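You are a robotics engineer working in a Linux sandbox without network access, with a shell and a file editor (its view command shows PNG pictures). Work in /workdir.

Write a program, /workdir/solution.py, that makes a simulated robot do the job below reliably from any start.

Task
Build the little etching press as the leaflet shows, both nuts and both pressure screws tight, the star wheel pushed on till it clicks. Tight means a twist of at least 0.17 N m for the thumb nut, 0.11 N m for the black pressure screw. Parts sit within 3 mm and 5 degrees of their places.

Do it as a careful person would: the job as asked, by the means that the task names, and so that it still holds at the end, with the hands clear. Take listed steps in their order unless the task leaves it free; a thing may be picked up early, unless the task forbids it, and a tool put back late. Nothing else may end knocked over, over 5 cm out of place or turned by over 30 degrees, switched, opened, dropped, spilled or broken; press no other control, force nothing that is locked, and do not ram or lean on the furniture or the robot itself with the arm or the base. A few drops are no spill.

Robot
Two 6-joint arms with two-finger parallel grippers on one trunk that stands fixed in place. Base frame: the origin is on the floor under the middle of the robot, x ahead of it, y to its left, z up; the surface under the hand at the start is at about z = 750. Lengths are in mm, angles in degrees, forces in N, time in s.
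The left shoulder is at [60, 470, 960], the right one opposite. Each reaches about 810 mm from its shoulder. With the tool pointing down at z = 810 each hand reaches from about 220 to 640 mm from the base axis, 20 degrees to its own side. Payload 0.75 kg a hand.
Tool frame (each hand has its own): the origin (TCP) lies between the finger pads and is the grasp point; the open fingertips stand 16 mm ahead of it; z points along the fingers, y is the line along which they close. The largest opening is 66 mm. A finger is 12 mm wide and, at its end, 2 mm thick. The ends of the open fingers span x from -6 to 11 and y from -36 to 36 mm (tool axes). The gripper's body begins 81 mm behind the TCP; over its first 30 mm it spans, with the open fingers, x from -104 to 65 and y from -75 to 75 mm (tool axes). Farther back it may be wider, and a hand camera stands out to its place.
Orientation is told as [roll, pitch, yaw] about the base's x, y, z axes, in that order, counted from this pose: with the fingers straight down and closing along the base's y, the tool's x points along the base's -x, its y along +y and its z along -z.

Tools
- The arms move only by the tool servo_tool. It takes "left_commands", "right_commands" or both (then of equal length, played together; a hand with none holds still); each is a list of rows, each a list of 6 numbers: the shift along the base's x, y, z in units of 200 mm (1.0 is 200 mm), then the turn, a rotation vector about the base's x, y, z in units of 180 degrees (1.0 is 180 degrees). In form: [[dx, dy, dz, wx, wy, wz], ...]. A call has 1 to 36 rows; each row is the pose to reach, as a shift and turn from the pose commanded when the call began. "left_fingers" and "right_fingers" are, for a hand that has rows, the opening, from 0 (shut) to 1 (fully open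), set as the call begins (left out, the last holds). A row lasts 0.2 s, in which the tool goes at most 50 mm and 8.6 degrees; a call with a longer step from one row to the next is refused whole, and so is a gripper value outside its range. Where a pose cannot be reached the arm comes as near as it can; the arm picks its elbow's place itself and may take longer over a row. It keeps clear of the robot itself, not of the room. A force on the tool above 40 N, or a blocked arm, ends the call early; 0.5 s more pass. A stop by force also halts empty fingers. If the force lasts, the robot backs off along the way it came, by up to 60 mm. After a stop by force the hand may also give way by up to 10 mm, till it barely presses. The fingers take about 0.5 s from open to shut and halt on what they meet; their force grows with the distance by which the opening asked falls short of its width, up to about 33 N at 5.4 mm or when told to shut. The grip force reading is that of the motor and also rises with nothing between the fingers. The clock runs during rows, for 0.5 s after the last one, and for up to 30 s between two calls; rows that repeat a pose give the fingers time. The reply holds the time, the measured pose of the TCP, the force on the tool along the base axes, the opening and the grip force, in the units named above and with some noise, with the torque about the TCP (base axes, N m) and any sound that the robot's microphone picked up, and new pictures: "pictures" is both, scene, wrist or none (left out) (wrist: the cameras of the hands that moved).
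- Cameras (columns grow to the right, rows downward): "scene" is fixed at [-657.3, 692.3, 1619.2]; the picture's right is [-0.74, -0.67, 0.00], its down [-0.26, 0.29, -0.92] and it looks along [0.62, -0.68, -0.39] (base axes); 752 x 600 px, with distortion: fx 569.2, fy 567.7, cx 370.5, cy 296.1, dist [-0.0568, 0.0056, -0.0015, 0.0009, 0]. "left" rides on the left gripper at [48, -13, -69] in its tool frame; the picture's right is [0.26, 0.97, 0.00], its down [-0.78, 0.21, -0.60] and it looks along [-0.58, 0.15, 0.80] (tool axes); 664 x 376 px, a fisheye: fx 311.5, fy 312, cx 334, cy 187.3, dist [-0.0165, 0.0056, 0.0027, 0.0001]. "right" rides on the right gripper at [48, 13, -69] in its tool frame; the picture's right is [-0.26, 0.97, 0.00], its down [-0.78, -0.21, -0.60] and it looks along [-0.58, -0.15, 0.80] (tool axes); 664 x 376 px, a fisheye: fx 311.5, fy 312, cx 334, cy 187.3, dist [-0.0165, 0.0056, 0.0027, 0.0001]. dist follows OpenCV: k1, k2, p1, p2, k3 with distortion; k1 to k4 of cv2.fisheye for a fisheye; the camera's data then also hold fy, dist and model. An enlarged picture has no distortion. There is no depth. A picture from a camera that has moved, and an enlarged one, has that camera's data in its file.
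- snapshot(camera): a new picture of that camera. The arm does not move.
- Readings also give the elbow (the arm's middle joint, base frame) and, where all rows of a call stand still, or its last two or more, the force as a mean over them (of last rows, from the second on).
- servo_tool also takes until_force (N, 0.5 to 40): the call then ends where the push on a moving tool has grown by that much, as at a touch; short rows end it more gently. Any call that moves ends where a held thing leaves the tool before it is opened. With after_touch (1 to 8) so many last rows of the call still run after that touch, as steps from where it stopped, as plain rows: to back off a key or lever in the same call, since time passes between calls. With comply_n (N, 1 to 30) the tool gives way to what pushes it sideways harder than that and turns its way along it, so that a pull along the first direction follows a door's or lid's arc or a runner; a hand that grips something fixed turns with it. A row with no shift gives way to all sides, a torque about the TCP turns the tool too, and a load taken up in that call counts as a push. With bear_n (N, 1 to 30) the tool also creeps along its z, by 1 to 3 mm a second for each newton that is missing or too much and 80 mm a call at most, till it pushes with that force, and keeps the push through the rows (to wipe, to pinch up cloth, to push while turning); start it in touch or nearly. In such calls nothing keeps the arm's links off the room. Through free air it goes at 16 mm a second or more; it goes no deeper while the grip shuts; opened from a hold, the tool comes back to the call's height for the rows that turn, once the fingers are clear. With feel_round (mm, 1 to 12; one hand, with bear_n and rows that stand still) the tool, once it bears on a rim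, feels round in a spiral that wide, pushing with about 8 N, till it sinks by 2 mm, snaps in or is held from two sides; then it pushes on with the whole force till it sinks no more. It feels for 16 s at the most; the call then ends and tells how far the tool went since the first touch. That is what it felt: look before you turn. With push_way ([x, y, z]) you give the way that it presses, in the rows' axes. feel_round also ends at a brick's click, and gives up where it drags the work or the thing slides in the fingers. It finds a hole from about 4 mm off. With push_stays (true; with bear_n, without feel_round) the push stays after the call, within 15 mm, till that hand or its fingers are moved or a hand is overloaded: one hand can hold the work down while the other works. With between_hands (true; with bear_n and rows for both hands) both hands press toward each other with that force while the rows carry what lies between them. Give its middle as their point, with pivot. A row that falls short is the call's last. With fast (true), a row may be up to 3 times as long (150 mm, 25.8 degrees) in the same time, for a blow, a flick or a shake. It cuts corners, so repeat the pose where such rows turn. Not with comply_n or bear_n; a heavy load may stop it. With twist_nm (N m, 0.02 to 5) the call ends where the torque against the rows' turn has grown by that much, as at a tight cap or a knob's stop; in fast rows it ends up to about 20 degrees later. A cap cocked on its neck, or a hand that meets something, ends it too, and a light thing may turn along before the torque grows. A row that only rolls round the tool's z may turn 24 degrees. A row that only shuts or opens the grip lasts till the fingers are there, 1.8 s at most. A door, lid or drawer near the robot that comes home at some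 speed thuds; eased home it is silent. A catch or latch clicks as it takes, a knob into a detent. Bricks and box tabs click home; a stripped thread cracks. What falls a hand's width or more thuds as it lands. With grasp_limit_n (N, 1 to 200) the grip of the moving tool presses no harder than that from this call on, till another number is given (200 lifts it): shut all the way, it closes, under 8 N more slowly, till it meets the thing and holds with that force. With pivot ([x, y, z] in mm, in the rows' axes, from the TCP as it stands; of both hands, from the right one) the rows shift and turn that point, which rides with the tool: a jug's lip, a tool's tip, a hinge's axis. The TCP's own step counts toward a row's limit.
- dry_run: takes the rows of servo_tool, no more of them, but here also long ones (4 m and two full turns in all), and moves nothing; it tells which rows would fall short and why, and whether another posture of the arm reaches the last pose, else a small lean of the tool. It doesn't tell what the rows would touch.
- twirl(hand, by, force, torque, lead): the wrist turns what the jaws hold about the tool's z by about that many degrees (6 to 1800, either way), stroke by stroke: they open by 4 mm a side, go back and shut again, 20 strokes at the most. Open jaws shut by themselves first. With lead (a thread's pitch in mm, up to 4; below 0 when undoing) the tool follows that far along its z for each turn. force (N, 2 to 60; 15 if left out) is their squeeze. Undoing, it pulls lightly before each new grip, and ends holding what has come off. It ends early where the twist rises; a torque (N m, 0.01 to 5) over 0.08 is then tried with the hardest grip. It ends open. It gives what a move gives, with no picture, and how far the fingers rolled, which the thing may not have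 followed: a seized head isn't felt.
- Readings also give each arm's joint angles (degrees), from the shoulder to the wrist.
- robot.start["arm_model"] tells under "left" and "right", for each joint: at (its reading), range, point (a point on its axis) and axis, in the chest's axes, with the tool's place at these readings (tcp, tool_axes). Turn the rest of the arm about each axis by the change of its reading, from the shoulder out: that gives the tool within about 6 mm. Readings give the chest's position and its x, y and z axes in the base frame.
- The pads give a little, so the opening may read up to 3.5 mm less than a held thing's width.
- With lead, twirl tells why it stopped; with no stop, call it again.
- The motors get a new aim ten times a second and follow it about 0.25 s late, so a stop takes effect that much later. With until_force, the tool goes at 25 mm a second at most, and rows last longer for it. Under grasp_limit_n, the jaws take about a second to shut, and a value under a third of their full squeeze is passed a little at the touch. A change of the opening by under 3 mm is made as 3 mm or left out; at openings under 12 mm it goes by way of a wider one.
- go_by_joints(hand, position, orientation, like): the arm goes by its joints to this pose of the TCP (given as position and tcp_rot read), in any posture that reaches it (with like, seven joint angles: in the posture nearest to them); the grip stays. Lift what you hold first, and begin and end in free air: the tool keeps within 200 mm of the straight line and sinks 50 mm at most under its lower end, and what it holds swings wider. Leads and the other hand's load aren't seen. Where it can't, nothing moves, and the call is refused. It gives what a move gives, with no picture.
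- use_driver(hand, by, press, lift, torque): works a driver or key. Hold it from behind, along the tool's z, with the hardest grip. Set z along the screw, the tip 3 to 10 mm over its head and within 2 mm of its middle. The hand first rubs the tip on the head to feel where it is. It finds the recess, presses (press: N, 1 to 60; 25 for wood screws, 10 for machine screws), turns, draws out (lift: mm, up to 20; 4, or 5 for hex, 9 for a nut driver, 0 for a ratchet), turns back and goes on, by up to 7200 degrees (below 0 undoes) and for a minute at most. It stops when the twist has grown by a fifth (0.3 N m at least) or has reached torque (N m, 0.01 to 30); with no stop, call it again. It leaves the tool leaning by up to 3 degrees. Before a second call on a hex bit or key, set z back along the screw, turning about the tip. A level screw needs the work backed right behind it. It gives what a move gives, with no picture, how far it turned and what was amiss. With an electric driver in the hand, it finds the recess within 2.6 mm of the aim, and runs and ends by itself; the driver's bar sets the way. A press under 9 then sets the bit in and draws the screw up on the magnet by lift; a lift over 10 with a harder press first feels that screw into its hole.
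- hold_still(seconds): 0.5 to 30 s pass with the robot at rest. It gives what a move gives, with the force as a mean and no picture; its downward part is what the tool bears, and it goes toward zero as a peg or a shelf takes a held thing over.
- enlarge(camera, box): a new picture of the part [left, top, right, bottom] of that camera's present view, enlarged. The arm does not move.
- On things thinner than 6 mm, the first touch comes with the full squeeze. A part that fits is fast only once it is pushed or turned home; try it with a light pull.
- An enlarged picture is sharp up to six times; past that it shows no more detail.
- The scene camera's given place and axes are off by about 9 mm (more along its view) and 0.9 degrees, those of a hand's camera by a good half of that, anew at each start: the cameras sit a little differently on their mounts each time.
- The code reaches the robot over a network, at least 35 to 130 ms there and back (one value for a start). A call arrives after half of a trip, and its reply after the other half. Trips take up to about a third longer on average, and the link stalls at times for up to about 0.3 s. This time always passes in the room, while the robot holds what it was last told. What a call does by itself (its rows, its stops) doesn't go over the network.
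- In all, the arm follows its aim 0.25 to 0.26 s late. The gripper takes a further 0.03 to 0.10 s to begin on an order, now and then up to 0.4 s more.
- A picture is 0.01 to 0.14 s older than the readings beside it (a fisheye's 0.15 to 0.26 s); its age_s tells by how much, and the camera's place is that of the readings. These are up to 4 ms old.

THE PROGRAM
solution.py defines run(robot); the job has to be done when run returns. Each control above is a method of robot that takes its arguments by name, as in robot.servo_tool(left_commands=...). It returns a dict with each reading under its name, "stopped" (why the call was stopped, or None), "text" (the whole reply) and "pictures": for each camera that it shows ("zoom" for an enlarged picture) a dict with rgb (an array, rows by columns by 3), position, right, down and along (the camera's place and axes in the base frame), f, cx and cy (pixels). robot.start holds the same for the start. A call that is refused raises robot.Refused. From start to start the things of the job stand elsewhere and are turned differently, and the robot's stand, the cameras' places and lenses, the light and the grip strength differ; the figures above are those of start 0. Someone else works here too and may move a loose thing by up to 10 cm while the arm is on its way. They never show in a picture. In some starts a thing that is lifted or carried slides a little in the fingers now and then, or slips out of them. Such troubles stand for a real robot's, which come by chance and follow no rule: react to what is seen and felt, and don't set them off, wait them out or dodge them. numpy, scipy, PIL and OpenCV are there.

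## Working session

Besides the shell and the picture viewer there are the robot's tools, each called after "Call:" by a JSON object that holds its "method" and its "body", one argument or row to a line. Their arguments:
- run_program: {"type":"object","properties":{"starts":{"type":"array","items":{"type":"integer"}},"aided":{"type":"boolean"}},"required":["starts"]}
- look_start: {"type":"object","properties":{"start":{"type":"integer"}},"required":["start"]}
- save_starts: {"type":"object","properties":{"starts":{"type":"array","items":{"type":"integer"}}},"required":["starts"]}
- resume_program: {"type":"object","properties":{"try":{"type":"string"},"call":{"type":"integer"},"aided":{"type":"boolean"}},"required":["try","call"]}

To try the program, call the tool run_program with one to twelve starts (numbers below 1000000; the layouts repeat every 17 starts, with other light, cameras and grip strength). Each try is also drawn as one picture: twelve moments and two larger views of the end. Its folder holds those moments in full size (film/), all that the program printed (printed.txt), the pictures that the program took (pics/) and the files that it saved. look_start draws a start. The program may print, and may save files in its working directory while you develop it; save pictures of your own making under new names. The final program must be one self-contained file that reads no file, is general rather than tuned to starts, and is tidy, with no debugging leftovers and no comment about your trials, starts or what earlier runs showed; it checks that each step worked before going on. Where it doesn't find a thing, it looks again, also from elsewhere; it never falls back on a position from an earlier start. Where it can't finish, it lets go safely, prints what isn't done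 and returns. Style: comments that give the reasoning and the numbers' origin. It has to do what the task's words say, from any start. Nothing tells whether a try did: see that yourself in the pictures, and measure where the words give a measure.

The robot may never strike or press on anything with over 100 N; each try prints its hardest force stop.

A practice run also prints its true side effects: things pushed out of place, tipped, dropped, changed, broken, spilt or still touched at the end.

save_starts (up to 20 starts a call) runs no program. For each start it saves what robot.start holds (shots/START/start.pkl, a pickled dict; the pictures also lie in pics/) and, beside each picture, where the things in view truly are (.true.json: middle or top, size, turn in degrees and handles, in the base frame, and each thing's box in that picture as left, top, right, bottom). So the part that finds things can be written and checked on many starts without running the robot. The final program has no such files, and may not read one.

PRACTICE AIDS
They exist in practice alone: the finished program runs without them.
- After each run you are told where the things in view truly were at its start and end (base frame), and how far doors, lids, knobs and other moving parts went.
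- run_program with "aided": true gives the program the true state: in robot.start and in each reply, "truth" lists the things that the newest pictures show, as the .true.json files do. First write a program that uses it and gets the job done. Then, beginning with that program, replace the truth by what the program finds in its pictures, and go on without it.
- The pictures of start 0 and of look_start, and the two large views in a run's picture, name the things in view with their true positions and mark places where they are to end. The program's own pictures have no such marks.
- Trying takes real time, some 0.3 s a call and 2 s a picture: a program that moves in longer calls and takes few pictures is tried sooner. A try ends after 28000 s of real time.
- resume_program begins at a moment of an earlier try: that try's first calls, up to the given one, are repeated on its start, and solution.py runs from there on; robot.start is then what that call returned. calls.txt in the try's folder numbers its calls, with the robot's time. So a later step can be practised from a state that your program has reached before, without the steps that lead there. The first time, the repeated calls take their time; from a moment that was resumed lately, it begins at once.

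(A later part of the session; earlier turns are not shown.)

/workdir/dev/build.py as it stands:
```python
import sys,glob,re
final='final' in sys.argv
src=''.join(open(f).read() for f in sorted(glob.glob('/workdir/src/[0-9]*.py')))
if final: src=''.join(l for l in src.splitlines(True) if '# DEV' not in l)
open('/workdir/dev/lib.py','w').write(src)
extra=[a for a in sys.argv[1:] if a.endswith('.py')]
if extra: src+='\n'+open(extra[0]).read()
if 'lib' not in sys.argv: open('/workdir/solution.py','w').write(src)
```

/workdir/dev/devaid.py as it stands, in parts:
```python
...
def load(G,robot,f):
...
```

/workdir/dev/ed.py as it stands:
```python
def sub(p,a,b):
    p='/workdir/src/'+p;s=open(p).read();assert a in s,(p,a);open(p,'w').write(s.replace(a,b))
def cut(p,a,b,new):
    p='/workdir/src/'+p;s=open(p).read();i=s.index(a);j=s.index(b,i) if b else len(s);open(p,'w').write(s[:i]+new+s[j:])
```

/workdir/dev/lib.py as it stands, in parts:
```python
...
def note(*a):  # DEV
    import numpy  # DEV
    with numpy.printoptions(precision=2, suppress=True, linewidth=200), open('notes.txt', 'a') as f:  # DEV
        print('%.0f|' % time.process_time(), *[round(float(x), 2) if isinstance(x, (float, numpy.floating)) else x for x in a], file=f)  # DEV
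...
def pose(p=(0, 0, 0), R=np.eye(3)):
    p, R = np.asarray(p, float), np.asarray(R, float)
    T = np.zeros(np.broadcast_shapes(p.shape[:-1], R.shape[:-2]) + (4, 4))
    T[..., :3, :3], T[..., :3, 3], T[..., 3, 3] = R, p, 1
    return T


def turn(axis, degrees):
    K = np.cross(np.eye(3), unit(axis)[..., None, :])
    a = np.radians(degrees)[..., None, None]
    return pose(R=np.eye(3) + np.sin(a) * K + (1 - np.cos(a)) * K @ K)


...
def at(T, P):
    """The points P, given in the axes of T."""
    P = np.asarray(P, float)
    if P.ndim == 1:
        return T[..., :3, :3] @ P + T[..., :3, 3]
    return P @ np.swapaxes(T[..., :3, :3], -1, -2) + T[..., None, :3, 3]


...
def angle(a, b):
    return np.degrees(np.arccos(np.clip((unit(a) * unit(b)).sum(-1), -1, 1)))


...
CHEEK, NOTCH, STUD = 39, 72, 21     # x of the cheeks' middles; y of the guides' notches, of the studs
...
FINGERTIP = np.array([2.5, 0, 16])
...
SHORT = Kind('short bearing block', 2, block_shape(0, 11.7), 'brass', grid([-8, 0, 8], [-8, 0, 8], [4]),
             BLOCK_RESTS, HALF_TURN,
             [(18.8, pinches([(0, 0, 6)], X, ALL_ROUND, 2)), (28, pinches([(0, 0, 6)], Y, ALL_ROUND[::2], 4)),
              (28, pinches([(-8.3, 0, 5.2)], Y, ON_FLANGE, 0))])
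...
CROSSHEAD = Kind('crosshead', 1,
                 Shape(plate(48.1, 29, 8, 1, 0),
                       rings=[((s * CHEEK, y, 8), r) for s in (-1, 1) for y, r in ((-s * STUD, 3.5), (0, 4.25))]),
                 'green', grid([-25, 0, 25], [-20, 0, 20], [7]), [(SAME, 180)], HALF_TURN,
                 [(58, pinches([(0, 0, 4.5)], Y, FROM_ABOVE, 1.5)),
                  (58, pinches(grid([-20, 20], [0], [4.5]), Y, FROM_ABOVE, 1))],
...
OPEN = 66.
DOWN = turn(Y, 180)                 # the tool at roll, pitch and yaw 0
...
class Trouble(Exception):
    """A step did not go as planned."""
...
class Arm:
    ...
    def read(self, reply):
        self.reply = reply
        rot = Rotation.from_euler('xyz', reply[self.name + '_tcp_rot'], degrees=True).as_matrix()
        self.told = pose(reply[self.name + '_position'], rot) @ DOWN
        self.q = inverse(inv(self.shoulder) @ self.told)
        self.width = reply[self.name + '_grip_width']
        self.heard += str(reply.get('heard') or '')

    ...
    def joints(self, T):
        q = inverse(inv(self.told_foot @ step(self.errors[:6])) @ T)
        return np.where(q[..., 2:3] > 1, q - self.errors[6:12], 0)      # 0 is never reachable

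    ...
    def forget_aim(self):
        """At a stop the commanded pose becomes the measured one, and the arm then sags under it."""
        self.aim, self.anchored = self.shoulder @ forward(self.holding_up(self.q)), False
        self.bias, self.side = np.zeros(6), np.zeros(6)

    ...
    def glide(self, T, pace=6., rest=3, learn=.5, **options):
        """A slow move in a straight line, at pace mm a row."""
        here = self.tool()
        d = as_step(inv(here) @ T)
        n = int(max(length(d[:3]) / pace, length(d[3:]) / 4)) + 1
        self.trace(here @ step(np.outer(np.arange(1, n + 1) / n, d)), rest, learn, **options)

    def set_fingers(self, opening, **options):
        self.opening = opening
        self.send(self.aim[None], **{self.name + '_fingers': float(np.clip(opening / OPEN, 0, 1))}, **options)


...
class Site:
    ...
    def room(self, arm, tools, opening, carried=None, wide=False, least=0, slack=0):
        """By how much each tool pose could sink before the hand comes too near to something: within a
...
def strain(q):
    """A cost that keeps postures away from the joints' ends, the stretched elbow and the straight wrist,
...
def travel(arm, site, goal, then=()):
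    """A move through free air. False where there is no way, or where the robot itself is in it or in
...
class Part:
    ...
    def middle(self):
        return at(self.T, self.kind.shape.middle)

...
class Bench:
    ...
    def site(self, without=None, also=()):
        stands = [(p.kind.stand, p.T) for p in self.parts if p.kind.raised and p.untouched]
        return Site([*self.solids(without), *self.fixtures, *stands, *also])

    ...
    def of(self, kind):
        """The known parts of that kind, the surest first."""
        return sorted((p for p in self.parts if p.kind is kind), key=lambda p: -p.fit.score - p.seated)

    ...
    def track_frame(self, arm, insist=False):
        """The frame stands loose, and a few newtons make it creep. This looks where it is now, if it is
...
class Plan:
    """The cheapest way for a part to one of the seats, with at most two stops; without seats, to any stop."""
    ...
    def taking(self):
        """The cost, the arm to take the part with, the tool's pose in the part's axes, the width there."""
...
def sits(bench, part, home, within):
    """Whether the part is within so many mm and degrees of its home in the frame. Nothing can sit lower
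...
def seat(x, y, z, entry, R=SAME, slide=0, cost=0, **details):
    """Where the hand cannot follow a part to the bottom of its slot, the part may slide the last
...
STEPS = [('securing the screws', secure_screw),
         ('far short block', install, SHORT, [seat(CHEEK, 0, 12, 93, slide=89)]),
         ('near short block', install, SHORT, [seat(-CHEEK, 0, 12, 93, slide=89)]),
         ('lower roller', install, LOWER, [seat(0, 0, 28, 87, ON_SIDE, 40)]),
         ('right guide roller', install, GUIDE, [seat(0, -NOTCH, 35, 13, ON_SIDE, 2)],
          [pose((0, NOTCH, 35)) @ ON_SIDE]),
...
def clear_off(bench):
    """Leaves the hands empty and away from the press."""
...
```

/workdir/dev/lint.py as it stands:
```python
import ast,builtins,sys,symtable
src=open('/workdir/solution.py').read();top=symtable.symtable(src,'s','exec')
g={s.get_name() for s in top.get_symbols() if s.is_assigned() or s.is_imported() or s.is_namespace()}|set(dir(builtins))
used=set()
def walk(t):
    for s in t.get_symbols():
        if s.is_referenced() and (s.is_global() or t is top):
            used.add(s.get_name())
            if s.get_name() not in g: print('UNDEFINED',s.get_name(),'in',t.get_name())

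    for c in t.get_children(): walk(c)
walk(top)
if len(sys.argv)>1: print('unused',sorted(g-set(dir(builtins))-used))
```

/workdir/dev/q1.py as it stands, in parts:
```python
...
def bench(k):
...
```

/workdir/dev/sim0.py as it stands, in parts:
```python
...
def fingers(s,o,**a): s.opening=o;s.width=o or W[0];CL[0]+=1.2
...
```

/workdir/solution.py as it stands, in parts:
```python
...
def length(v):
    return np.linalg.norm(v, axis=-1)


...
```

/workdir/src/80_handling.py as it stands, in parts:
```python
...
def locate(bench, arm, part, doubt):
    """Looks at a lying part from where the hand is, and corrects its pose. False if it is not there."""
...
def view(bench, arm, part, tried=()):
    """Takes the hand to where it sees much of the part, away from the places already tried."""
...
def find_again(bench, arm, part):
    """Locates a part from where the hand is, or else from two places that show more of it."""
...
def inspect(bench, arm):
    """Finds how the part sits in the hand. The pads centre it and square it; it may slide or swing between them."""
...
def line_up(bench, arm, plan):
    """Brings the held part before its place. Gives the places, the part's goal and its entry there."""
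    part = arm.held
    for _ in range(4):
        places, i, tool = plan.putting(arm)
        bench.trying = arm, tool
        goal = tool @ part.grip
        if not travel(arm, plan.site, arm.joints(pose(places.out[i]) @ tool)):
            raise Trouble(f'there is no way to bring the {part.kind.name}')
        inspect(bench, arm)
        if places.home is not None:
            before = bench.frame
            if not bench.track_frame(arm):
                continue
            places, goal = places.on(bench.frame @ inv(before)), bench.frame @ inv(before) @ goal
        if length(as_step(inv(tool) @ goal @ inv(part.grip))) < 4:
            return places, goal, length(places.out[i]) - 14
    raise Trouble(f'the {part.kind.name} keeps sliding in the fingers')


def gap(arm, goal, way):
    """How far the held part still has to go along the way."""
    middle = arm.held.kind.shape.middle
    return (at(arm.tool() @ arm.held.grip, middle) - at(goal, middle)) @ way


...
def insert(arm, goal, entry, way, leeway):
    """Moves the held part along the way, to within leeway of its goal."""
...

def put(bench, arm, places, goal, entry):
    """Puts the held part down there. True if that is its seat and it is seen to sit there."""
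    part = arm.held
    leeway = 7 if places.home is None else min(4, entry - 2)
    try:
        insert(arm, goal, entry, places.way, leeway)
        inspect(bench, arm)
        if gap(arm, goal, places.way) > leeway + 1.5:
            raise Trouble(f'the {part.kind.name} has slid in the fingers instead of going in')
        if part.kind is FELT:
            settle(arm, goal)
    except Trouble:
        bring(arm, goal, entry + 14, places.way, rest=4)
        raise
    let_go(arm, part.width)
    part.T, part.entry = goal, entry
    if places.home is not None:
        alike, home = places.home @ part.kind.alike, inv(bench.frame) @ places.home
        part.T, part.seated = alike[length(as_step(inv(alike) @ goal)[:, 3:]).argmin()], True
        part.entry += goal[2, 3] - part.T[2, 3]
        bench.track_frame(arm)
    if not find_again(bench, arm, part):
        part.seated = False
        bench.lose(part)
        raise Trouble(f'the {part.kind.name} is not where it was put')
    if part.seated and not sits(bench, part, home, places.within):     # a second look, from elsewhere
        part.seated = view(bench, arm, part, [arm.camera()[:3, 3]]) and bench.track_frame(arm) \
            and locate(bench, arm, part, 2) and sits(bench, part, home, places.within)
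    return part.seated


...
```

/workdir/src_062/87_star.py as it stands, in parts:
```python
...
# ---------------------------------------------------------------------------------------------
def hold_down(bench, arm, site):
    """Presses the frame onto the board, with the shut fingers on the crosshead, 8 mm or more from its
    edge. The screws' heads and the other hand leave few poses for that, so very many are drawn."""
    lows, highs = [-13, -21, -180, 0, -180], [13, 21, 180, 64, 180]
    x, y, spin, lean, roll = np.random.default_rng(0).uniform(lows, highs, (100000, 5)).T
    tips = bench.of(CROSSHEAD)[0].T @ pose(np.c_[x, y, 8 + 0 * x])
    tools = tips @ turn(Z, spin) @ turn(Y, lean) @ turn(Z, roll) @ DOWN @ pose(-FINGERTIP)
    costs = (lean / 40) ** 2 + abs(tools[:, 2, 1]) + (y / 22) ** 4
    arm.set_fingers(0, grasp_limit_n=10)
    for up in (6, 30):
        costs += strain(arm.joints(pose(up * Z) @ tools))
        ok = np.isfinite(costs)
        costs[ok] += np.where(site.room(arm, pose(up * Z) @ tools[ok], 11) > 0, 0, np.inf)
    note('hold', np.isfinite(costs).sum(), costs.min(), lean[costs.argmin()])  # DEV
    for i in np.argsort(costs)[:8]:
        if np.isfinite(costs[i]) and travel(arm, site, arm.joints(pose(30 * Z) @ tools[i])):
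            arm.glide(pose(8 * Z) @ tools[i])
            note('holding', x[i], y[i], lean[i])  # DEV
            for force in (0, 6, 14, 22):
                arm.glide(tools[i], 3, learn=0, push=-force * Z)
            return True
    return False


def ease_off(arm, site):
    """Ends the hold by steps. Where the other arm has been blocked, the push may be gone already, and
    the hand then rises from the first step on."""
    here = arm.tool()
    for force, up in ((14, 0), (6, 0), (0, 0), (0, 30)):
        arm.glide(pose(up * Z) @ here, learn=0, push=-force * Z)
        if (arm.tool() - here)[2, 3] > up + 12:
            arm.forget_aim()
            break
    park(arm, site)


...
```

```bash
cd /workdir/dev; cat > /tmp/e.py <<'E'
from ed import *
cut('87_star.py','def hold_down','def ease_off','''def hold_down(bench, arm, site):
    """Presses the frame onto the board, with the shut fingers on the crosshead, 8 mm or more from its edge."""
    tool = point_at(arm, site, bench.of(CROSSHEAD)[0].T @ pose(8 * Z), 13, 21, 6, 11)
    if tool is not None:
        arm.glide(pose(8 * Z) @ tool)
        for force in (0, 6, 14, 22):
            arm.glide(tool, 3, learn=0, push=-force * Z)
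    return tool is not None


''')
sub('80_handling.py','def put(bench, arm, places, goal, entry):','''def point_at(arm, site, T, a, b, low, width):
    """Brings the shut fingers over a spot within a and b mm of T's origin, in a pose in which fingers of
    that width have room from 30 mm over it down to `low`. Gives that pose at the spot, or None. Posts,
    screws and the other hand leave few such poses, so very many are drawn."""
    x, y, spin, lean, roll = np.random.default_rng(0).uniform([-a, -b, -180, 0, -180], [a, b, 180, 64, 180], (100000, 5)).T
    tools = T @ pose(np.c_[x, y, 0 * x]) @ turn(Z, spin) @ turn(Y, lean) @ turn(Z, roll) @ DOWN @ pose(-FINGERTIP)
    costs = (lean / 40) ** 2 + abs(tools[:, 2, 1]) + (y / (b + 1)) ** 4
    arm.set_fingers(0, grasp_limit_n=10)
    for up in (low, 30):
        costs += strain(arm.joints(pose(up * Z) @ tools))
        ok = np.isfinite(costs)
        costs[ok] += np.where(site.room(arm, pose(up * Z) @ tools[ok], width) > 0, 0, np.inf)
    note('point', np.isfinite(costs).sum(), costs.min(), lean[costs.argmin()], x[costs.argmin()], y[costs.argmin()])  # DEV
    ways = (tools[i] for i in np.argsort(costs)[:8] if np.isfinite(costs[i]))
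    return next((tool for tool in ways if travel(arm, site, arm.joints(pose(30 * Z) @ tool))), None)


def tap_down(bench, arm, part, fall):
    """A part that was to slide that far down its slot may have wedged on the way. It is sought there and
    gets a tap with the shut fingers. True if it is then found at its seat."""
    home = part.T
    for _ in range(3 * (fall > 10)):
        part.T = pose(.8 * fall * Z) @ home
        view(bench, arm, part)
        for height in np.arange(fall, 8, -8):
            part.T = pose(height * Z) @ home
            if locate(bench, arm, part, 4) and part.fit.score > .6:
                break
        else:
            break
        top, part.T = [*part.middle()[:2], at(part.T, part.kind.shape.corners)[:, 2].max()], home
        tool = point_at(arm, bench.site(part), pose(top), 6, 4, -14, 2)     # the V of a block is 6 mm deep
        with suppress(Trouble):
            for up in (6, -14, 30) * (tool is not None):
                arm.glide(pose(up * Z) @ tool, 4, learn=0)
                note('  tap', up, (arm.tool() - tool)[:3, 3], np.array(arm.reply[arm.name + '_wrist_force']))  # DEV
        arm.set_fingers(OPEN)
        if find_again(bench, arm, part):
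            return True
    return False


def put(bench, arm, places, goal, entry):''')
sub('80_handling.py','''        insert(arm, goal, entry, places.way, leeway)
        inspect(bench, arm)
        if gap(arm, goal, places.way) > leeway + 1.5:
            raise Trouble(f'the {part.kind.name} has slid in the fingers instead of going in')
''','''        for _ in range(3):      # let go on the 2 mm bevel of a slot's mouth, it would tip and wedge
            insert(arm, goal, entry, places.way, leeway)
            inspect(bench, arm)
            if gap(arm, goal, places.way) < entry - 2:
                break
        if gap(arm, goal, places.way) > leeway + 1.5:
            raise Trouble(f'the {part.kind.name} has slid in the fingers instead of going in')
''')
sub('80_handling.py','''        part.entry += goal[2, 3] - part.T[2, 3]
        bench.track_frame(arm)
    if not find_again(bench, arm, part):
''','''        bench.track_frame(arm)
    fall = goal[2, 3] - part.T[2, 3]
    part.entry = entry + fall
    if not (find_again(bench, arm, part) or tap_down(bench, arm, part, fall)):
''')
sub('80_handling.py','    part.T, part.entry = goal, entry\n','    part.T = goal\n')
E
PYTHONPATH=. python /tmp/e.py; python build.py lib; sed -n '/^def put/,/^def recover/p' ../src/80_handling.py; sed -n '255,268p' ../runs/065_start243/calls.txt; grep -n "\.put\|put(" ../src/85_threads.py
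```

```text
def put(bench, arm, places, goal, entry):
    """Puts the held part down there. True if that is its seat and it is seen to sit there."""
    part = arm.held
    leeway = 7 if places.home is None else min(4, entry - 2)
    try:
        for _ in range(3):      # let go on the 2 mm bevel of a slot's mouth, it would tip and wedge
            insert(arm, goal, entry, places.way, leeway)
            inspect(bench, arm)
            if gap(arm, goal, places.way) < entry - 2:
                break
        if gap(arm, goal, places.way) > leeway + 1.5:
            raise Trouble(f'the {part.kind.name} has slid in the fingers instead of going in')
        if part.kind is FELT:
            settle(arm, goal)
    except Trouble:
        bring(arm, goal, entry + 14, places.way, rest=4)
        raise
    let_go(arm, part.width)
    part.T = goal
    if places.home is not None:
        alike, home = places.home @ part.kind.alike, inv(bench.frame) @ places.home
        part.T, part.seated = alike[length(as_step(inv(alike) @ goal)[:, 3:]).argmin()], True
        bench.track_frame(arm)
    fall = goal[2, 3] - part.T[2, 3]
    part.entry = entry + fall
    if not (find_again(bench, arm, part) or tap_down(bench, arm, part, fall)):
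        part.seated = False
        bench.lose(part)
        raise Trouble(f'the {part.kind.name} is not where it was put')
    if part.seated and not sits(bench, part, home, places.within):     # a second look, from elsewhere
        part.seated = view(bench, arm, part, [arm.camera()[:3, 3]]) and bench.track_frame(arm) \
            and locate(bench, arm, part, 2) and sits(bench, part, home, places.within)
    return part.seated


def recover(bench):
255 442.9 s servo_tool
256 443.0 s enlarge
257 444.2 s servo_tool
258 446.8 s servo_tool
259 446.9 s snapshot
260 447.2 s enlarge
261 448.2 s dry_run
262 453.0 s servo_tool
263 453.1 s enlarge
264 454.0 s dry_run
265 457.4 s servo_tool
266 457.6 s enlarge
267 458.4 s dry_run
268 463.0 s servo_tool
```

```bash
cd /workdir/dev; cat > x_tap.py <<'E'
def run(robot):
    import sys;sys.path.insert(0,'/workdir/dev');import devaid
    b=devaid.load(globals(),robot,'/workdir/runs/065_start243/s1.pkl')
    for a in b.arms: a.read(a.reply);a.forget_aim()
    arm=b.arms[0];arm.opening=38
    part=max(b.of(SHORT),key=lambda p:p.middle()[1]);part.T=pose((CHEEK,0,12));part.seated=True;part.untouched=False
    b.track_frame(arm)
    note('RESULT',find_again(b,arm,part) or tap_down(b,arm,part,89),sits(b,part,pose((CHEEK,0,12)),(2.6,4)))
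    b.track_frame(arm,True)
    clear_off(b)
E
python build.py x_tap.py && python lint.py
```

```text
(no output)
```

Call:
{"method": "resume_program", "body": {
  "try": "065_start243",
  "call": 258
}}

```text
start 243: the program ran to its end; ended at 582 s after 66 calls; force stops 0; side effects: none; picture: runs/066_start243/film.png
truly, at the start (base frame, mm): short bearing block middle [343.0, 143.0, 766.0], turned -9.0 degrees; tall bearing block middle [365.0, -444.0, 759.0], turned 39.0 degrees; guide roller middle [480.0, 290.0, 775.0], turned -90.0 degrees; short bearing block middle [371.0, 341.0, 766.0], turned -78.0 degrees; tall bearing block middle [469.0, -155.0, 773.0], turned 23.0 degrees; guide roller middle [480.0, 355.0, 775.0], turned -90.0 degrees; lower roller middle [485.0, 200.0, 782.0], turned -90.0 degrees; long-shafted roller middle [484.0, -200.0, 782.0], turned -90.0 degrees; little press bed middle [610.0, 280.0, 773.0], turned -90.0 degrees; felt pad middle [385.0, 0.0, 772.0], turned -90.0 degrees; crosshead middle [500.0, -295.0, 773.0], turned -90.0 degrees; thumb nut middle [458.0, -397.0, 767.0], turned 167.0 degrees; thumb nut middle [441.0, -110.0, 767.0], turned 156.0 degrees; black pressure screw middle [625.0, -423.0, 774.0], turned -124.0 degrees; black pressure screw middle [575.0, -150.0, 774.0], turned -91.0 degrees; little star wheel middle [632.0, -332.0, 778.0], turned -178.0 degrees
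truly, at the end (base frame, mm): short bearing block middle [343.0, 143.0, 766.0], turned -9.0 degrees; tall bearing block middle [365.0, -444.0, 759.0], turned 39.0 degrees; guide roller middle [480.0, 290.0, 775.0], turned -90.0 degrees; short bearing block middle [594.0, -1.0, 868.0], turned -90.0 degrees; tall bearing block middle [469.0, -155.0, 773.0], turned 23.0 degrees; guide roller middle [480.0, 355.0, 775.0], turned -90.0 degrees; lower roller middle [485.0, 200.0, 782.0], turned -90.0 degrees; long-shafted roller middle [484.0, -200.0, 782.0], turned -90.0 degrees; little press bed middle [610.0, 280.0, 773.0], turned -90.0 degrees; felt pad middle [385.0, 0.0, 772.0], turned -90.0 degrees; crosshead middle [500.0, -295.0, 773.0], turned -90.0 degrees; thumb nut middle [458.0, -397.0, 767.0], turned 167.0 degrees; thumb nut middle [441.0, -110.0, 767.0], turned 156.0 degrees; black pressure screw middle [371.0, -135.0, 774.0], turned -149.0 degrees; black pressure screw middle [578.0, -150.0, 775.0], turned -2.0 degrees; little star wheel middle [632.0, -332.0, 778.0], turned -178.0 degrees
```

```bash
cd /workdir; cut -c1-220 runs/066_start243/notes.txt | grep -v "pic "
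```

```text
2|   track [0.77, 0.77] 572 [ 0.21  0.44 -0.42 -0.01 -0.06 -0.09] 
2|   locate short bearing block [0.26, 0.25, 0.24, 0.27, 0.27] 0.08 422 moved [ 2.95 -0.44 -2.66 -0.51 -3.33 -0.14] at [41.83 -0.01 15.18] 
3| adrift False [-0.  0. -0. -0.  0.  0.]
3|   locate short bearing block [0.23, 0.34, 0.34, 0.34, 0.34] 0.16 253 moved [  1.91  -0.25   0.49  -1.05 -12.2   -0.05] at [39.89  0.24 18.21] 
4|   locate short bearing block [0.2, 0.28, 0.18, 0.28, 0.28] 0.13 351 moved [ -0.04   0.42   5.11  -3.24 -13.32  -0.67] at [37.83  1.13 22.8 ] 
5|   locate short bearing block [0.19, 0.85, 0.85, 0.85, 0.85] 0.76 526 moved [ -0.27  -1.55  -2.37 -22.37   0.16   0.2 ] at [ 38.96   1.06 104.04] 
6| point 325 1.01 38.74 -5.63 0.64
6|   tap 6 [ 0.73  0.32 10.09] [ 2.2 -0.9  1.9]
6|   tap -14 [ 1.75  0.6  -2.89] [-4.2  2.5  9. ]
6|   tap 30 [-0.9   0.95 24.33] [ 0.5 -0.9 -4.2]
6|   locate short bearing block [0.0, 0.0, 0.0, 0.0, 0.0] 0 0 moved [0. 0. 0. 0. 0. 0.] at [39.21  0.38 17.85] 
7|   locate short bearing block [0.26, 0.3, 0.3, 0.3, 0.3] 0.12 218 moved [ 2.63 -2.39 -2.82  0.25 -1.    0.36] at [41.74 -2.04 15.03] 
7|   locate short bearing block [0.21, 0.2, 0.22, 0.28, 0.28] 0.06 178 moved [-3.69 -1.75 -5.71  0.9   0.09  0.02] at [35.53 -1.46 12.13] 
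8|   locate short bearing block [0.56, 0.66, 0.65, 0.66, 0.66] 0.31 643 moved [  0.05  -1.07  -3.39 -13.     0.76  -0.29] at [ 39.35   0.62 103.31] 
9| point 162 1.01 38.74 -5.63 0.64
9|   tap 6 [ 1.29  0.28 10.28] [ 0.7 -2.   2.6]
9|   tap -14 [ 1.75  0.64 -0.89] [-6.5  6.6 10.3]
9|   tap 30 [ 0.08 -0.36 27.64] [-1.1  1.1 -2.3]
9|   locate short bearing block [0.0, 0.0, 0.0, 0.0, 0.0] 0 0 moved [0. 0. 0. 0. 0. 0.] at [39.21  0.38 17.85] 
10|   locate short bearing block [0.22, 0.26, 0.26, 0.26, 0.26] 0.15 307 moved [ 1.26 -2.61 -1.22 -1.88  2.29 -1.16] at [40.71 -2.04 16.62] 
11|   locate short bearing block [0.19, 0.25, 0.26, 0.27, 0.27] 0.12 276 moved [ 1.59 -5.28 -3.77 -2.29  9.09 -2.29] at [41.73 -4.69 14.  ] 
12|   locate short bearing block [0.2, 0.24, 0.23, 0.87, 0.87] 0.86 445 moved [  0.31  -2.83  -2.2  -29.24   0.15   0.17] at [ 39.53   0.41 103.91] 
13| point 513 1.16 41.63 -2.66 2.5
13|   tap 6 [ 1.86  0.09 10.11] [ 1.7 -2.7  2.4]
13|   tap -14 [ 2.56 -0.87 -6.64] [-1.6  2.6  5.6]
13|   tap 30 [ 0.35  0.19 23.38] [-0.1  0.6 -3.9]
14|   locate short bearing block [0.12, 0.12, 0.21, 0.24, 0.24] 0.04 251 moved [ 4.98  2.69 -0.69 -0.38  1.73  2.1 ] at [44.37  3.1  17.16] 
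15|   locate short bearing block [0.2, 0.26, 0.25, 0.26, 0.26] 0.12 289 moved [-0.79 -3.6  -2.18 -3.32 11.03 -3.91] at [39.54 -2.92 15.55] 
16|   locate short bearing block [0.27, 0.45, 0.45, 0.45, 0.45] 0.18 265 moved [  2.58  -2.74  -1.34  -0.41 -13.89   0.12] at [40.39 -2.32 16.33] 
16|   seated 2.95 13.9
16| RESULT True False
16|   track [0.72, 0.72] 993 [-0.22  0.38 -0.5   0.03 -0.   -0.05] 
```

```bash
cd /workdir/dev; cat > n4.py <<'E'
from n1 import *
lib.note=lambda *a:None
for f in ('065_start243','065_start239','065_start260','065_start237'):
  b=load('/workdir/runs/%s/s1.pkl'%f)
  part=max(b.of(SHORT),key=lambda p:p.middle()[1]);part.untouched=False
  for x,st in ((39,STEPS[1]),(-39,STEPS[2])):
   for roll in (-29,-22,-12,12,22,29):
    part.T=pose((x,.5,104))@turn(X,roll)@pose(-SHORT.shape.middle);part.entry=12
    o=[]
    for cr in (0,1):
        b.tumbled={SHORT} if cr else set()
        P=Plan(b,part,st[3]);c,arm,g,w=P.taking();T=part.T@g
        o.append((round(c,1),arm.name,w,round(float(angle(T[:3,2],-Z))),at(g,FINGERTIP).round(1).tolist()))
    print(f,x,roll,*o)
E
PYTHONPATH=.:$PYTHONPATH python n4.py 2>&1 | sed 's/np.float64//g' | cut -c1-200
```

```text
065_start243 39 -29 ((inf), 'left', (18.8), 151, [0.0, -0.0, 8.0]) ((inf), 'left', (18.8), 151, [0.0, -0.0, 8.0])
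065_start243 39 -22 ((inf), 'left', (18.8), 158, [0.0, 0.0, 8.0]) ((inf), 'left', (18.8), 158, [0.0, 0.0, 8.0])
065_start243 39 -12 ((inf), 'left', (18.8), 168, [0.0, -0.0, 8.0]) ((inf), 'left', (18.8), 168, [0.0, -0.0, 8.0])
065_start243 39 12 ((inf), 'left', (18.8), 168, [0.0, -0.0, 8.0]) ((inf), 'left', (18.8), 168, [0.0, -0.0, 8.0])
065_start243 39 22 ((inf), 'left', (18.8), 158, [0.0, -0.0, 8.0]) ((inf), 'left', (18.8), 158, [0.0, -0.0, 8.0])
065_start243 39 29 ((inf), 'left', (18.8), 151, [0.0, -0.0, 8.0]) ((inf), 'left', (18.8), 151, [0.0, -0.0, 8.0])
065_start243 -39 -29 ((5.9), 'right', (18.8), 31, [0.0, 1.7, 5.0]) ((5.9), 'right', (18.8), 31, [0.0, 1.7, 5.0])
065_start243 -39 -22 ((4.0), 'right', (18.8), 30, [0.0, 1.6, 4.8]) ((4.0), 'right', (18.8), 30, [0.0, 1.6, 4.8])
065_start243 -39 -12 ((3.2), 'right', (18.8), 41, [0.0, 1.6, 4.8]) ((3.2), 'right', (18.8), 41, [0.0, 1.6, 4.8])
065_start243 -39 12 ((3.1), 'right', (18.8), 50, [0.0, 1.2, 4.4]) ((3.1), 'right', (18.8), 50, [0.0, 1.2, 4.4])
065_start243 -39 22 ((3.4), 'right', (18.8), 60, [0.0, 1.2, 4.4]) ((3.4), 'right', (18.8), 60, [0.0, 1.2, 4.4])
065_start243 -39 29 ((3.6), 'right', (18.8), 66, [0.0, 1.2, 4.4]) ((3.6), 'right', (18.8), 66, [0.0, 1.2, 4.4])
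065_start239 39 -29 ((8.0), 'left', (18.8), 74, [0.0, -1.4, 4.6]) ((8.0), 'left', (18.8), 74, [0.0, -1.4, 4.6])
065_start239 39 -22 ((6.8), 'left', (18.8), 74, [0.0, -1.6, 4.8]) ((6.8), 'left', (18.8), 74, [0.0, -1.6, 4.8])
065_start239 39 -12 ((6.0), 'left', (18.8), 65, [0.0, -1.6, 4.8]) ((6.0), 'left', (18.8), 65, [0.0, -1.6, 4.8])
065_start239 39 12 ((7.0), 'left', (18.8), 48, [0.0, -1.7, 5.0]) ((7.0), 'left', (18.8), 48, [0.0, -1.7, 5.0])
065_start239 39 22 ((10.4), 'left', (18.8), 45, [0.0, -1.8, 5.2]) ((10.4), 'left', (18.8), 45, [0.0, -1.8, 5.2])
065_start239 39 29 ((11.4), 'left', (18.8), 53, [0.0, -2.0, 5.7]) ((11.4), 'left', (18.8), 53, [0.0, -2.0, 5.7])
065_start239 -39 -29 ((5.2), 'left', (18.8), 52, [0.0, -0.8, 4.2]) ((5.2), 'left', (18.8), 52, [0.0, -0.8, 4.2])
065_start239 -39 -22 ((4.9), 'left', (18.8), 67, [0.0, -1.4, 4.6]) ((4.9), 'left', (18.8), 67, [0.0, -1.4, 4.6])
065_start239 -39 -12 ((4.4), 'left', (18.8), 57, [0.0, -1.4, 4.6]) ((4.4), 'left', (18.8), 57, [0.0, -1.4, 4.6])
065_start239 -39 12 ((3.4), 'left', (18.8), 33, [0.0, -1.4, 4.6]) ((3.4), 'left', (18.8), 33, [0.0, -1.4, 4.6])
065_start239 -39 22 ((3.1), 'left', (18.8), 23, [0.0, -1.4, 4.6]) ((3.1), 'left', (18.8), 23, [0.0, -1.4, 4.6])
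065_start239 -39 29 ((3.3), 'left', (18.8), 16, [0.0, -1.4, 4.6]) ((3.3), 'left', (18.8), 16, [0.0, -1.4, 4.6])
065_start260 39 -29 ((inf), 'left', (18.8), 151, [0.0, -0.0, 8.0]) ((inf), 'left', (18.8), 151, [0.0, -0.0, 8.0])
065_start260 39 -22 ((inf), 'left', (18.8), 158, [0.0, 0.0, 8.0]) ((inf), 'left', (18.8), 158, [0.0, 0.0, 8.0])
065_start260 39 -12 ((inf), 'left', (18.8), 168, [0.0, -0.0, 8.0]) ((inf), 'left', (18.8), 168, [0.0, -0.0, 8.0])
065_start260 39 12 ((inf), 'left', (18.8), 168, [0.0, -0.0, 8.0]) ((inf), 'left', (18.8), 168, [0.0, -0.0, 8.0])
065_start260 39 22 ((inf), 'left', (18.8), 158, [0.0, -0.0, 8.0]) ((inf), 'left', (18.8), 158, [0.0, -0.0, 8.0])
065_start260 39 29 ((inf), 'left', (18.8), 151, [0.0, -0.0, 8.0]) ((inf), 'left', (18.8), 151, [0.0, -0.0, 8.0])
065_start260 -39 -29 ((5.5), 'left', (18.8), 74, [0.0, -1.4, 4.6]) ((5.5), 'left', (18.8), 74, [0.0, -1.4, 4.6])
065_start260 -39 -22 ((4.4), 'right', (18.8), 30, [0.0, 1.6, 4.8]) ((4.4), 'right', (18.8), 30, [0.0, 1.6, 4.8])
065_start260 -39 -12 ((3.2), 'right', (18.8), 41, [0.0, 1.6, 4.8]) ((3.2), 'right', (18.8), 41, [0.0, 1.6, 4.8])
065_start260 -39 12 ((3.1), 'right', (18.8), 50, [0.0, 1.2, 4.4]) ((3.1), 'right', (18.8), 50, [0.0, 1.2, 4.4])
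065_start260 -39 22 ((3.4), 'right', (18.8), 60, [0.0, 1.2, 4.4]) ((3.4), 'right', (18.8), 60, [0.0, 1.2, 4.4])
065_start260 -39 29 ((3.7), 'right', (18.8), 66, [0.0, 1.2, 4.4]) ((3.7), 'right', (18.8), 66, [0.0, 1.2, 4.4])
065_start237 39 -29 ((inf), 'left', (18.8), 151, [0.0, -0.0, 8.0]) ((inf), 'left', (18.8), 151, [0.0, -0.0, 8.0])
065_start237 39 -22 ((inf), 'left', (18.8), 158, [0.0, 0.0, 8.0]) ((inf), 'left', (18.8), 158, [0.0, 0.0, 8.0])
065_start237 39 -12 ((inf), 'left', (18.8), 168, [0.0, -0.0, 8.0]) ((inf), 'left', (18.8), 168, [0.0, -0.0, 8.0])
065_start237 39 12 ((inf), 'left', (18.8), 168, [0.0, -0.0, 8.0]) ((inf), 'left', (18.8), 168, [0.0, -0.0, 8.0])
065_start237 39 22 ((inf), 'left', (18.8), 158, [0.0, -0.0, 8.0]) ((inf), 'left', (18.8), 158, [0.0, -0.0, 8.0])
065_start237 39 29 ((inf), 'left', (18.8), 151, [0.0, -0.0, 8.0]) ((inf), 'left', (18.8), 151, [0.0, -0.0, 8.0])
065_start237 -39 -29 ((5.3), 'right', (18.8), 31, [0.0, 1.7, 5.0]) ((5.3), 'right', (18.8), 31, [0.0, 1.7, 5.0])
065_start237 -39 -22 ((3.1), 'right', (18.8), 30, [0.0, 1.6, 4.8]) ((3.1), 'right', (18.8), 30, [0.0, 1.6, 4.8])
065_start237 -39 -12 ((3.2), 'right', (18.8), 41, [0.0, 1.6, 4.8]) ((3.2), 'right', (18.8), 41, [0.0, 1.6, 4.8])
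065_start237 -39 12 ((3.1), 'right', (18.8), 50, [0.0, 1.2, 4.4]) ((3.1), 'right', (18.8), 50, [0.0, 1.2, 4.4])
065_start237 -39 22 ((3.4), 'right', (18.8), 60, [0.0, 1.2, 4.4]) ((3.4), 'right', (18.8), 60, [0.0, 1.2, 4.4])
065_start237 -39 29 ((3.6), 'right', (18.8), 66, [0.0, 1.2, 4.4]) ((3.6), 'right', (18.8), 66, [0.0, 1.2, 4.4])
```

```bash
cd /workdir/dev; cat > /tmp/e.py <<'E'
from ed import *
sub('80_handling.py','''        top, part.T = [*part.middle()[:2], at(part.T, part.kind.shape.corners)[:, 2].max()], home
        tool = point_at(arm, bench.site(part), pose(top), 6, 4, -14, 2)     # the V of a block is 6 mm deep
''','''        corners, part.T = at(part.T, part.kind.shape.corners), home
        top = corners[(corners @ (5 * Z - X) + abs(corners[:, 1])).argmax()]
        note('top', top)  # DEV
        tool = point_at(arm, bench.site(part), pose(top), .5, .5, -7, 2)
''')
sub('80_handling.py','for up in (6, -14, 30) * (tool is not None):\n                arm.glide(pose(up * Z) @ tool, 4, learn=0)','for up in (10, 6, 4, -8, 30) * (tool is not None):\n                arm.glide(pose(up * Z) @ tool, 4, learn=.4 * (up > 0))')
E
PYTHONPATH=. python /tmp/e.py; python build.py x_tap.py && python lint.py
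```

```text
(no output)
```

Call:
{"method": "resume_program", "body": {
  "try": "065_start243",
  "call": 258
}}

```text
start 243: the program ran to its end; ended at 499 s after 29 calls; force stops 0; side effects: none; picture: runs/067_start243/film.png
truly, at the start (base frame, mm): short bearing block middle [343.0, 143.0, 766.0], turned -9.0 degrees; tall bearing block middle [365.0, -444.0, 759.0], turned 39.0 degrees; guide roller middle [480.0, 290.0, 775.0], turned -90.0 degrees; short bearing block middle [371.0, 341.0, 766.0], turned -78.0 degrees; tall bearing block middle [469.0, -155.0, 773.0], turned 23.0 degrees; guide roller middle [480.0, 355.0, 775.0], turned -90.0 degrees; lower roller middle [485.0, 200.0, 782.0], turned -90.0 degrees; long-shafted roller middle [484.0, -200.0, 782.0], turned -90.0 degrees; little press bed middle [610.0, 280.0, 773.0], turned -90.0 degrees; felt pad middle [385.0, 0.0, 772.0], turned -90.0 degrees; crosshead middle [500.0, -295.0, 773.0], turned -90.0 degrees; thumb nut middle [458.0, -397.0, 767.0], turned 167.0 degrees; thumb nut middle [441.0, -110.0, 767.0], turned 156.0 degrees; black pressure screw middle [625.0, -423.0, 774.0], turned -124.0 degrees; black pressure screw middle [575.0, -150.0, 774.0], turned -91.0 degrees; little star wheel middle [632.0, -332.0, 778.0], turned -178.0 degrees
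truly, at the end (base frame, mm): short bearing block middle [343.0, 143.0, 766.0], turned -9.0 degrees; tall bearing block middle [365.0, -444.0, 759.0], turned 39.0 degrees; guide roller middle [480.0, 290.0, 775.0], turned -90.0 degrees; short bearing block middle [594.0, 0.0, 782.0], turned -90.0 degrees; tall bearing block middle [469.0, -155.0, 773.0], turned 23.0 degrees; guide roller middle [480.0, 355.0, 775.0], turned -90.0 degrees; lower roller middle [485.0, 200.0, 782.0], turned -90.0 degrees; long-shafted roller middle [484.0, -200.0, 782.0], turned -90.0 degrees; little press bed middle [610.0, 280.0, 773.0], turned -90.0 degrees; felt pad middle [385.0, 0.0, 772.0], turned -90.0 degrees; crosshead middle [500.0, -295.0, 773.0], turned -90.0 degrees; thumb nut middle [458.0, -397.0, 767.0], turned 167.0 degrees; thumb nut middle [441.0, -110.0, 767.0], turned 156.0 degrees; black pressure screw middle [371.0, -135.0, 774.0], turned -149.0 degrees; black pressure screw middle [577.0, -150.0, 775.0], turned -2.0 degrees; little star wheel middle [632.0, -332.0, 778.0], turned -178.0 degrees
```

```bash
cd /workdir; cut -c1-220 runs/067_start243/notes.txt | grep -v "pic "
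```

```text
1|   track [0.77, 0.77] 572 [ 0.21  0.44 -0.43 -0.   -0.05 -0.09] 
2|   locate short bearing block [0.26, 0.26, 0.27, 0.28, 0.28] 0.07 424 moved [ 3.1  -0.45 -3.34 -0.66 -2.54 -0.18] at [42.04 -0.01 14.51] 
2| adrift False [-0.  0. -0. -0.  0.  0.]
3|   locate short bearing block [0.23, 0.34, 0.34, 0.34, 0.34] 0.12 249 moved [  2.39  -1.28  -0.71  -2.   -12.25  -0.32] at [40.35 -0.69 17.  ] 
4|   locate short bearing block [0.22, 0.18, 0.16, 0.25, 0.25] 0.09 281 moved [ 1.85 -0.59  1.1   6.1   5.14  3.99] at [41.6  -0.81 18.89] 
5|   locate short bearing block [0.21, 0.7, 0.85, 0.86, 0.86] 0.7 449 moved [ -0.42  -1.38  -1.7  -22.57   0.16   0.02] at [ 38.81   1.25 104.7 ] 
5| top [ 30.41 -10.07 113.93]
5| point 4365 1.07 40.73 -0.22 0.04
5|   tap 10 [-0.38 -2.44 12.85] [ 2.1 -2.5  3. ]
5|   tap 6 [0.59 1.3  3.44] [ 1.6 -2.5  1.4]
5|   tap 4 [0.14 0.5  4.6 ] [-10.3   9.3   1.1]
6|   tap -8 [-0.82 -1.51 -5.39] [ 0.5 -0.6  2.6]
6|   tap 30 [ 0.97  2.51 22.98] [ 0.   0.8 -3.8]
6|   locate short bearing block [0.0, 0.0, 0.0, 0.0, 0.0] 0 0 moved [0. 0. 0. 0. 0. 0.] at [39.21  0.38 17.85] 
6|   locate short bearing block [0.85, 0.85, 0.85, 0.85, 0.85] 0.75 275 moved [-0.56  0.23  0.27  0.09 -0.2   0.29] at [38.62  0.61 18.12] 
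6|   seated 0.68 0.37
6| RESULT True True
6|   track [0.83, 0.83] 755 [-0.23  0.54 -0.36  0.07 -0.02  0.05] 
```

```bash
cd /workdir/dev; cat > /tmp/e.py <<'E'
from ed import *
cut('80_handling.py','def tap_down','def put(','''def tap_down(bench, arm, part, rest, fall):
    """A part that was to slide that far down its slot, to the pose `rest`, may have tipped and wedged. A
    push on its middle would wedge it harder, so the shut fingers tap on its high corner on the near side."""
    def hangs(height):
        part.T = pose(height * Z) @ rest
        return locate(bench, arm, part, 4) and part.fit.score > .6 and part.T[2, 3] > rest[2, 3] + 8

    for _ in range(3):
        part.T = pose(.8 * fall * Z) @ rest
        view(bench, arm, part)
        if not any(map(hangs, np.arange(fall, 8, -8))):
            break
        corners = at(part.T, part.kind.shape.corners)
        top = corners[(corners @ (5 * Z - X) + abs(corners[:, 1])).argmax()]
        with suppress(Trouble):
            tool = point_at(arm, bench.site(part), pose(top), .5, .5, -7, 2)
            for up in () if tool is None else (10, 6, 4, -8, 30):
                arm.glide(pose(up * Z) @ tool, 4, learn=.4 * (up > 0))
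                note('  tap', up, (arm.tool() - tool)[:3, 3], np.array(arm.reply[arm.name + '_wrist_force']))  # DEV
        arm.set_fingers(OPEN)
    part.T = rest


''')
sub('80_handling.py','''    fall = goal[2, 3] - part.T[2, 3]
    part.entry = entry + fall
    if not (find_again(bench, arm, part) or tap_down(bench, arm, part, fall)):
''','''    rest, fall = part.T, goal[2, 3] - part.T[2, 3]
    part.entry, found = entry + fall, find_again(bench, arm, part)
    if fall > 10 and not (found and part.fit.score > .55):
        tap_down(bench, arm, part, rest, fall)
        found = find_again(bench, arm, part)
    if not found:
''')
E
PYTHONPATH=. python /tmp/e.py; cat > x_tap.py <<'E'
def run(robot):
    import sys;sys.path.insert(0,'/workdir/dev');import devaid
    b=devaid.load(globals(),robot,'/workdir/runs/065_start239/s4.pkl')
    for name,action,*details in STEPS[4:7]:
        action(b,*details);note('SAVED',name)
    clear_off(b)
E
python build.py x_tap.py && python lint.py; grep SAVED ../runs/065_start239/notes.txt | cut -c1-80
```

```text
133| SAVED 0 176 [('long-shafted roller', [-66, -204, 11], 0.67), ('lower roller
140| SAVED securing the screws 1 200 t 230.8 338.5 MB 231
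146| SAVED far short block 2 228 t 387.4 347.1 MB 231
150| SAVED near short block 3 263 t 446.1 347.1 MB 231
153| SAVED lower roller 4 299 t 507.8 347.1 MB 231
```

Call:
{"method": "resume_program", "body": {
  "try": "065_start239",
  "call": 299
}}

```text
start 239: the program ran to its end; ended at 733 s after 142 calls; force stops 0; side effects: none; picture: runs/068_start239/film.png
truly, at the start (base frame, mm): short bearing block middle [370.0, 195.0, 766.0], turned -117.0 degrees; tall bearing block middle [418.0, -37.0, 773.0], turned -103.0 degrees; guide roller middle [480.0, 340.0, 775.0], turned -90.0 degrees; short bearing block middle [549.0, 464.0, 766.0], turned -176.0 degrees; tall bearing block middle [404.0, -283.0, 773.0], turned -76.0 degrees; guide roller middle [480.0, 405.0, 775.0], turned -90.0 degrees; lower roller middle [485.0, 250.0, 782.0], turned -90.0 degrees; long-shafted roller middle [485.0, -150.0, 782.0], turned -90.0 degrees; little press bed middle [610.0, 330.0, 773.0], turned -90.0 degrees; felt pad middle [385.0, 50.0, 772.0], turned -90.0 degrees; crosshead middle [500.0, -245.0, 773.0], turned -90.0 degrees; thumb nut middle [442.0, 46.0, 767.0], turned 15.0 degrees; thumb nut middle [353.0, -42.0, 767.0], turned -89.0 degrees; black pressure screw middle [383.0, -128.0, 774.0], turned -119.0 degrees; black pressure screw middle [670.0, -283.0, 774.0], turned 73.0 degrees; little star wheel middle [612.0, -195.0, 778.0], turned -90.0 degrees
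truly, at the end (base frame, mm): short bearing block middle [594.0, 50.0, 782.0], turned 90.0 degrees; tall bearing block middle [418.0, -37.0, 773.0], turned -103.0 degrees; guide roller middle [554.0, -23.0, 799.0], turned -90.0 degrees; short bearing block middle [516.0, 50.0, 782.0], turned -90.0 degrees; tall bearing block middle [404.0, -283.0, 773.0], turned -76.0 degrees; guide roller middle [556.0, 121.0, 799.0], turned -90.0 degrees; lower roller middle [555.0, 49.0, 792.0], turned 90.0 degrees; long-shafted roller middle [485.0, -150.0, 782.0], turned -90.0 degrees; little press bed middle [555.0, 49.0, 811.0], turned -91.0 degrees; felt pad middle [385.0, 50.0, 772.0], turned -90.0 degrees; crosshead middle [500.0, -245.0, 773.0], turned -90.0 degrees; thumb nut middle [442.0, 46.0, 767.0], turned 15.0 degrees; thumb nut middle [353.0, -42.0, 767.0], turned -89.0 degrees; black pressure screw middle [382.0, -127.0, 775.0], turned 151.0 degrees; black pressure screw middle [550.0, -326.0, 788.0], turned -77.0 degrees; little star wheel middle [612.0, -195.0, 778.0], turned -90.0 degrees
```

```bash
cd /workdir; cut -c1-200 runs/068_start239/notes.txt | grep "plan\|take\|put\|TROUBLE\|SAVED\|seated\|gauge\|centred"
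```

```text
2| plan guide roller [-75.54 288.79   9.66] take [ 0. inf] finish [ inf 0.31] direct [inf inf] best [inf inf]
3| plan guide roller [-76.13 354.51  10.51] take [ 0. inf] finish [ inf 0.31] direct [inf inf] best [inf inf]
3| TROUBLE no grip gets the guide roller to its seat
7| plan guide roller [-75.33 289.62   9.86] take [ 0. inf] finish [ inf 0.31] direct [inf inf] best [11.4  inf]
8| plan guide roller [-76.13 354.51  10.51] take [ 0. inf] finish [ inf 0.31] direct [inf inf] best [11.4  inf]
8| take left guide roller lean 30.16 t 513.8
9| put [inf, 11.2] False [ -70. -110.    3.] lean 29.57
11| plan guide roller [ -66.07 -107.96    3.86] take [0.77 0.72] finish [ inf 0.31] direct [ inf 1.75] best [ inf 1.75]
11| take right guide roller lean 16.69 t 508.0
12| put [0.9] True [  0.47 -71.8   35.  ] lean 30.87
13|   seated 1.35 0.27
13| SAVED right guide roller
13| plan guide roller [-76.13 354.51  10.51] take [ 0. inf] finish [0.17  inf] direct [0.17  inf] best [0.17  inf]
13| take left guide roller lean 0.19 t 568.8
14| put [0.2] True [-0.39 72.21 35.  ] lean 15.02
16|   seated 0.24 0.45
16| SAVED left guide roller
16| plan bed [ 54.74 279.24   8.65] take [ 0. inf] finish [2.06 3.81] direct [2.2 inf] best [2.2 inf]
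16| take left bed lean 22.5 t 645.9
17| put [inf, inf, 2.1, 2.6] True [-0.29 45.67 42.4 ] lean 22.27
20|   seated 2.06 0.83
22|   gauge bed 0.09 43.24 0.02
25|   gauge bed -0.05 0.02 -0.76
25|   centred ['bed'] 1 0.06 0.76
25| SAVED bed
```

```bash
cd /workdir/dev; python build.py final && python lint.py u; cd ..; cp -r src src_069; wc -l solution.py; grep -n -i "DEV\|note(\|keep(\|truth\|start [0-9]\|trial\b\|pickle\|open(" solution.py | head; awk 'length>120' solution.py | cut -c1-150; sed -n 1,30p solution.py
```

```text
unused ['run']
2568 solution.py
338:    doubt holds the standard deviations of the expected pose (shift of its middle, turn), along `axes`.
1107:    trial = arm.rows(arm.aims(np.array([*path[::-1][::len(path) // 33 + 1][::-1], *then]))[0])
1108:    text = arm.ask('dry_run', **{arm.name + '_commands': trial})['text']
        for other in [p for p in self.parts if p is not part and p.grip is None and len(self.of(p.kind)) > p.kind.count]:
    x, y, spin, lean, roll = np.random.default_rng(0).uniform([-a, -b, -180, 0, -180], [a, b, 180, 64, 180], (100000, 5)).T
"""Builds the little etching press in the order of its leaflet.

The arms are soft, and their readings are off by millimetres and degrees, while the parts fit to about
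a millimetre. So the program trusts its hand cameras instead:

1. Each hand finds the press frame and looks at it from nine postures, which tells that arm's errors.
2. The hands look over the table, and find each part by fitting a model's edges to the pictures.
3. For each part a planner picks arm and grip, with stops on the board if no one grip serves. The part
   is looked at before it is taken, in the hand, and in its seat; what fails is tried again otherwise.
4. Nuts and screws are turned in strokes till the twist says that they are tight, and the star wheel is
   pushed till it is heard to click.

Lengths are in mm, angles in degrees, forces in N.
"""
from contextlib import suppress

import numpy as np
import cv2
from scipy.ndimage import gaussian_filter1d
from scipy.spatial import ConvexHull
from scipy.spatial.transform import Rotation

cv2.setNumThreads(1)

# ---------------------------------------------------------------------------------------------
# Poses are 4 x 4 matrices, in mm and degrees; most helpers also take stacks of them.
# ---------------------------------------------------------------------------------------------
X, Y, Z = np.eye(3)
SAME = np.eye(4)
```

```bash
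cd /workdir/dev; cat > /tmp/e.py <<'E'
from ed import *
sub('60_search.py','''        for other in [p for p in self.parts if p is not part and p.grip is None and len(self.of(p.kind)) > p.kind.count]:
            if length(other.middle() - part.middle()) < other.kind.shape.radius + 70:
''','''        for other in [p for p in self.parts if p.grip is None and len(self.of(p.kind)) > p.kind.count]:
            if other is not part and length(other.middle() - part.middle()) < other.kind.shape.radius + 70:
''')
sub('80_handling.py','''    x, y, spin, lean, roll = np.random.default_rng(0).uniform([-a, -b, -180, 0, -180], [a, b, 180, 64, 180], (100000, 5)).T
''','''    lows, highs = [-a, -b, -180, 0, -180], [a, b, 180, 64, 180]
    x, y, spin, lean, roll = np.random.default_rng(0).uniform(lows, highs, (100000, 5)).T
''')
E
PYTHONPATH=. python /tmp/e.py; python build.py final && python lint.py u; cd ..; rm -r src_069; cp -r src src_069; awk 'length>120' solution.py | wc -l; python -c "import solution; print('ok')"
```

```text
unused ['run']
0
ok
```

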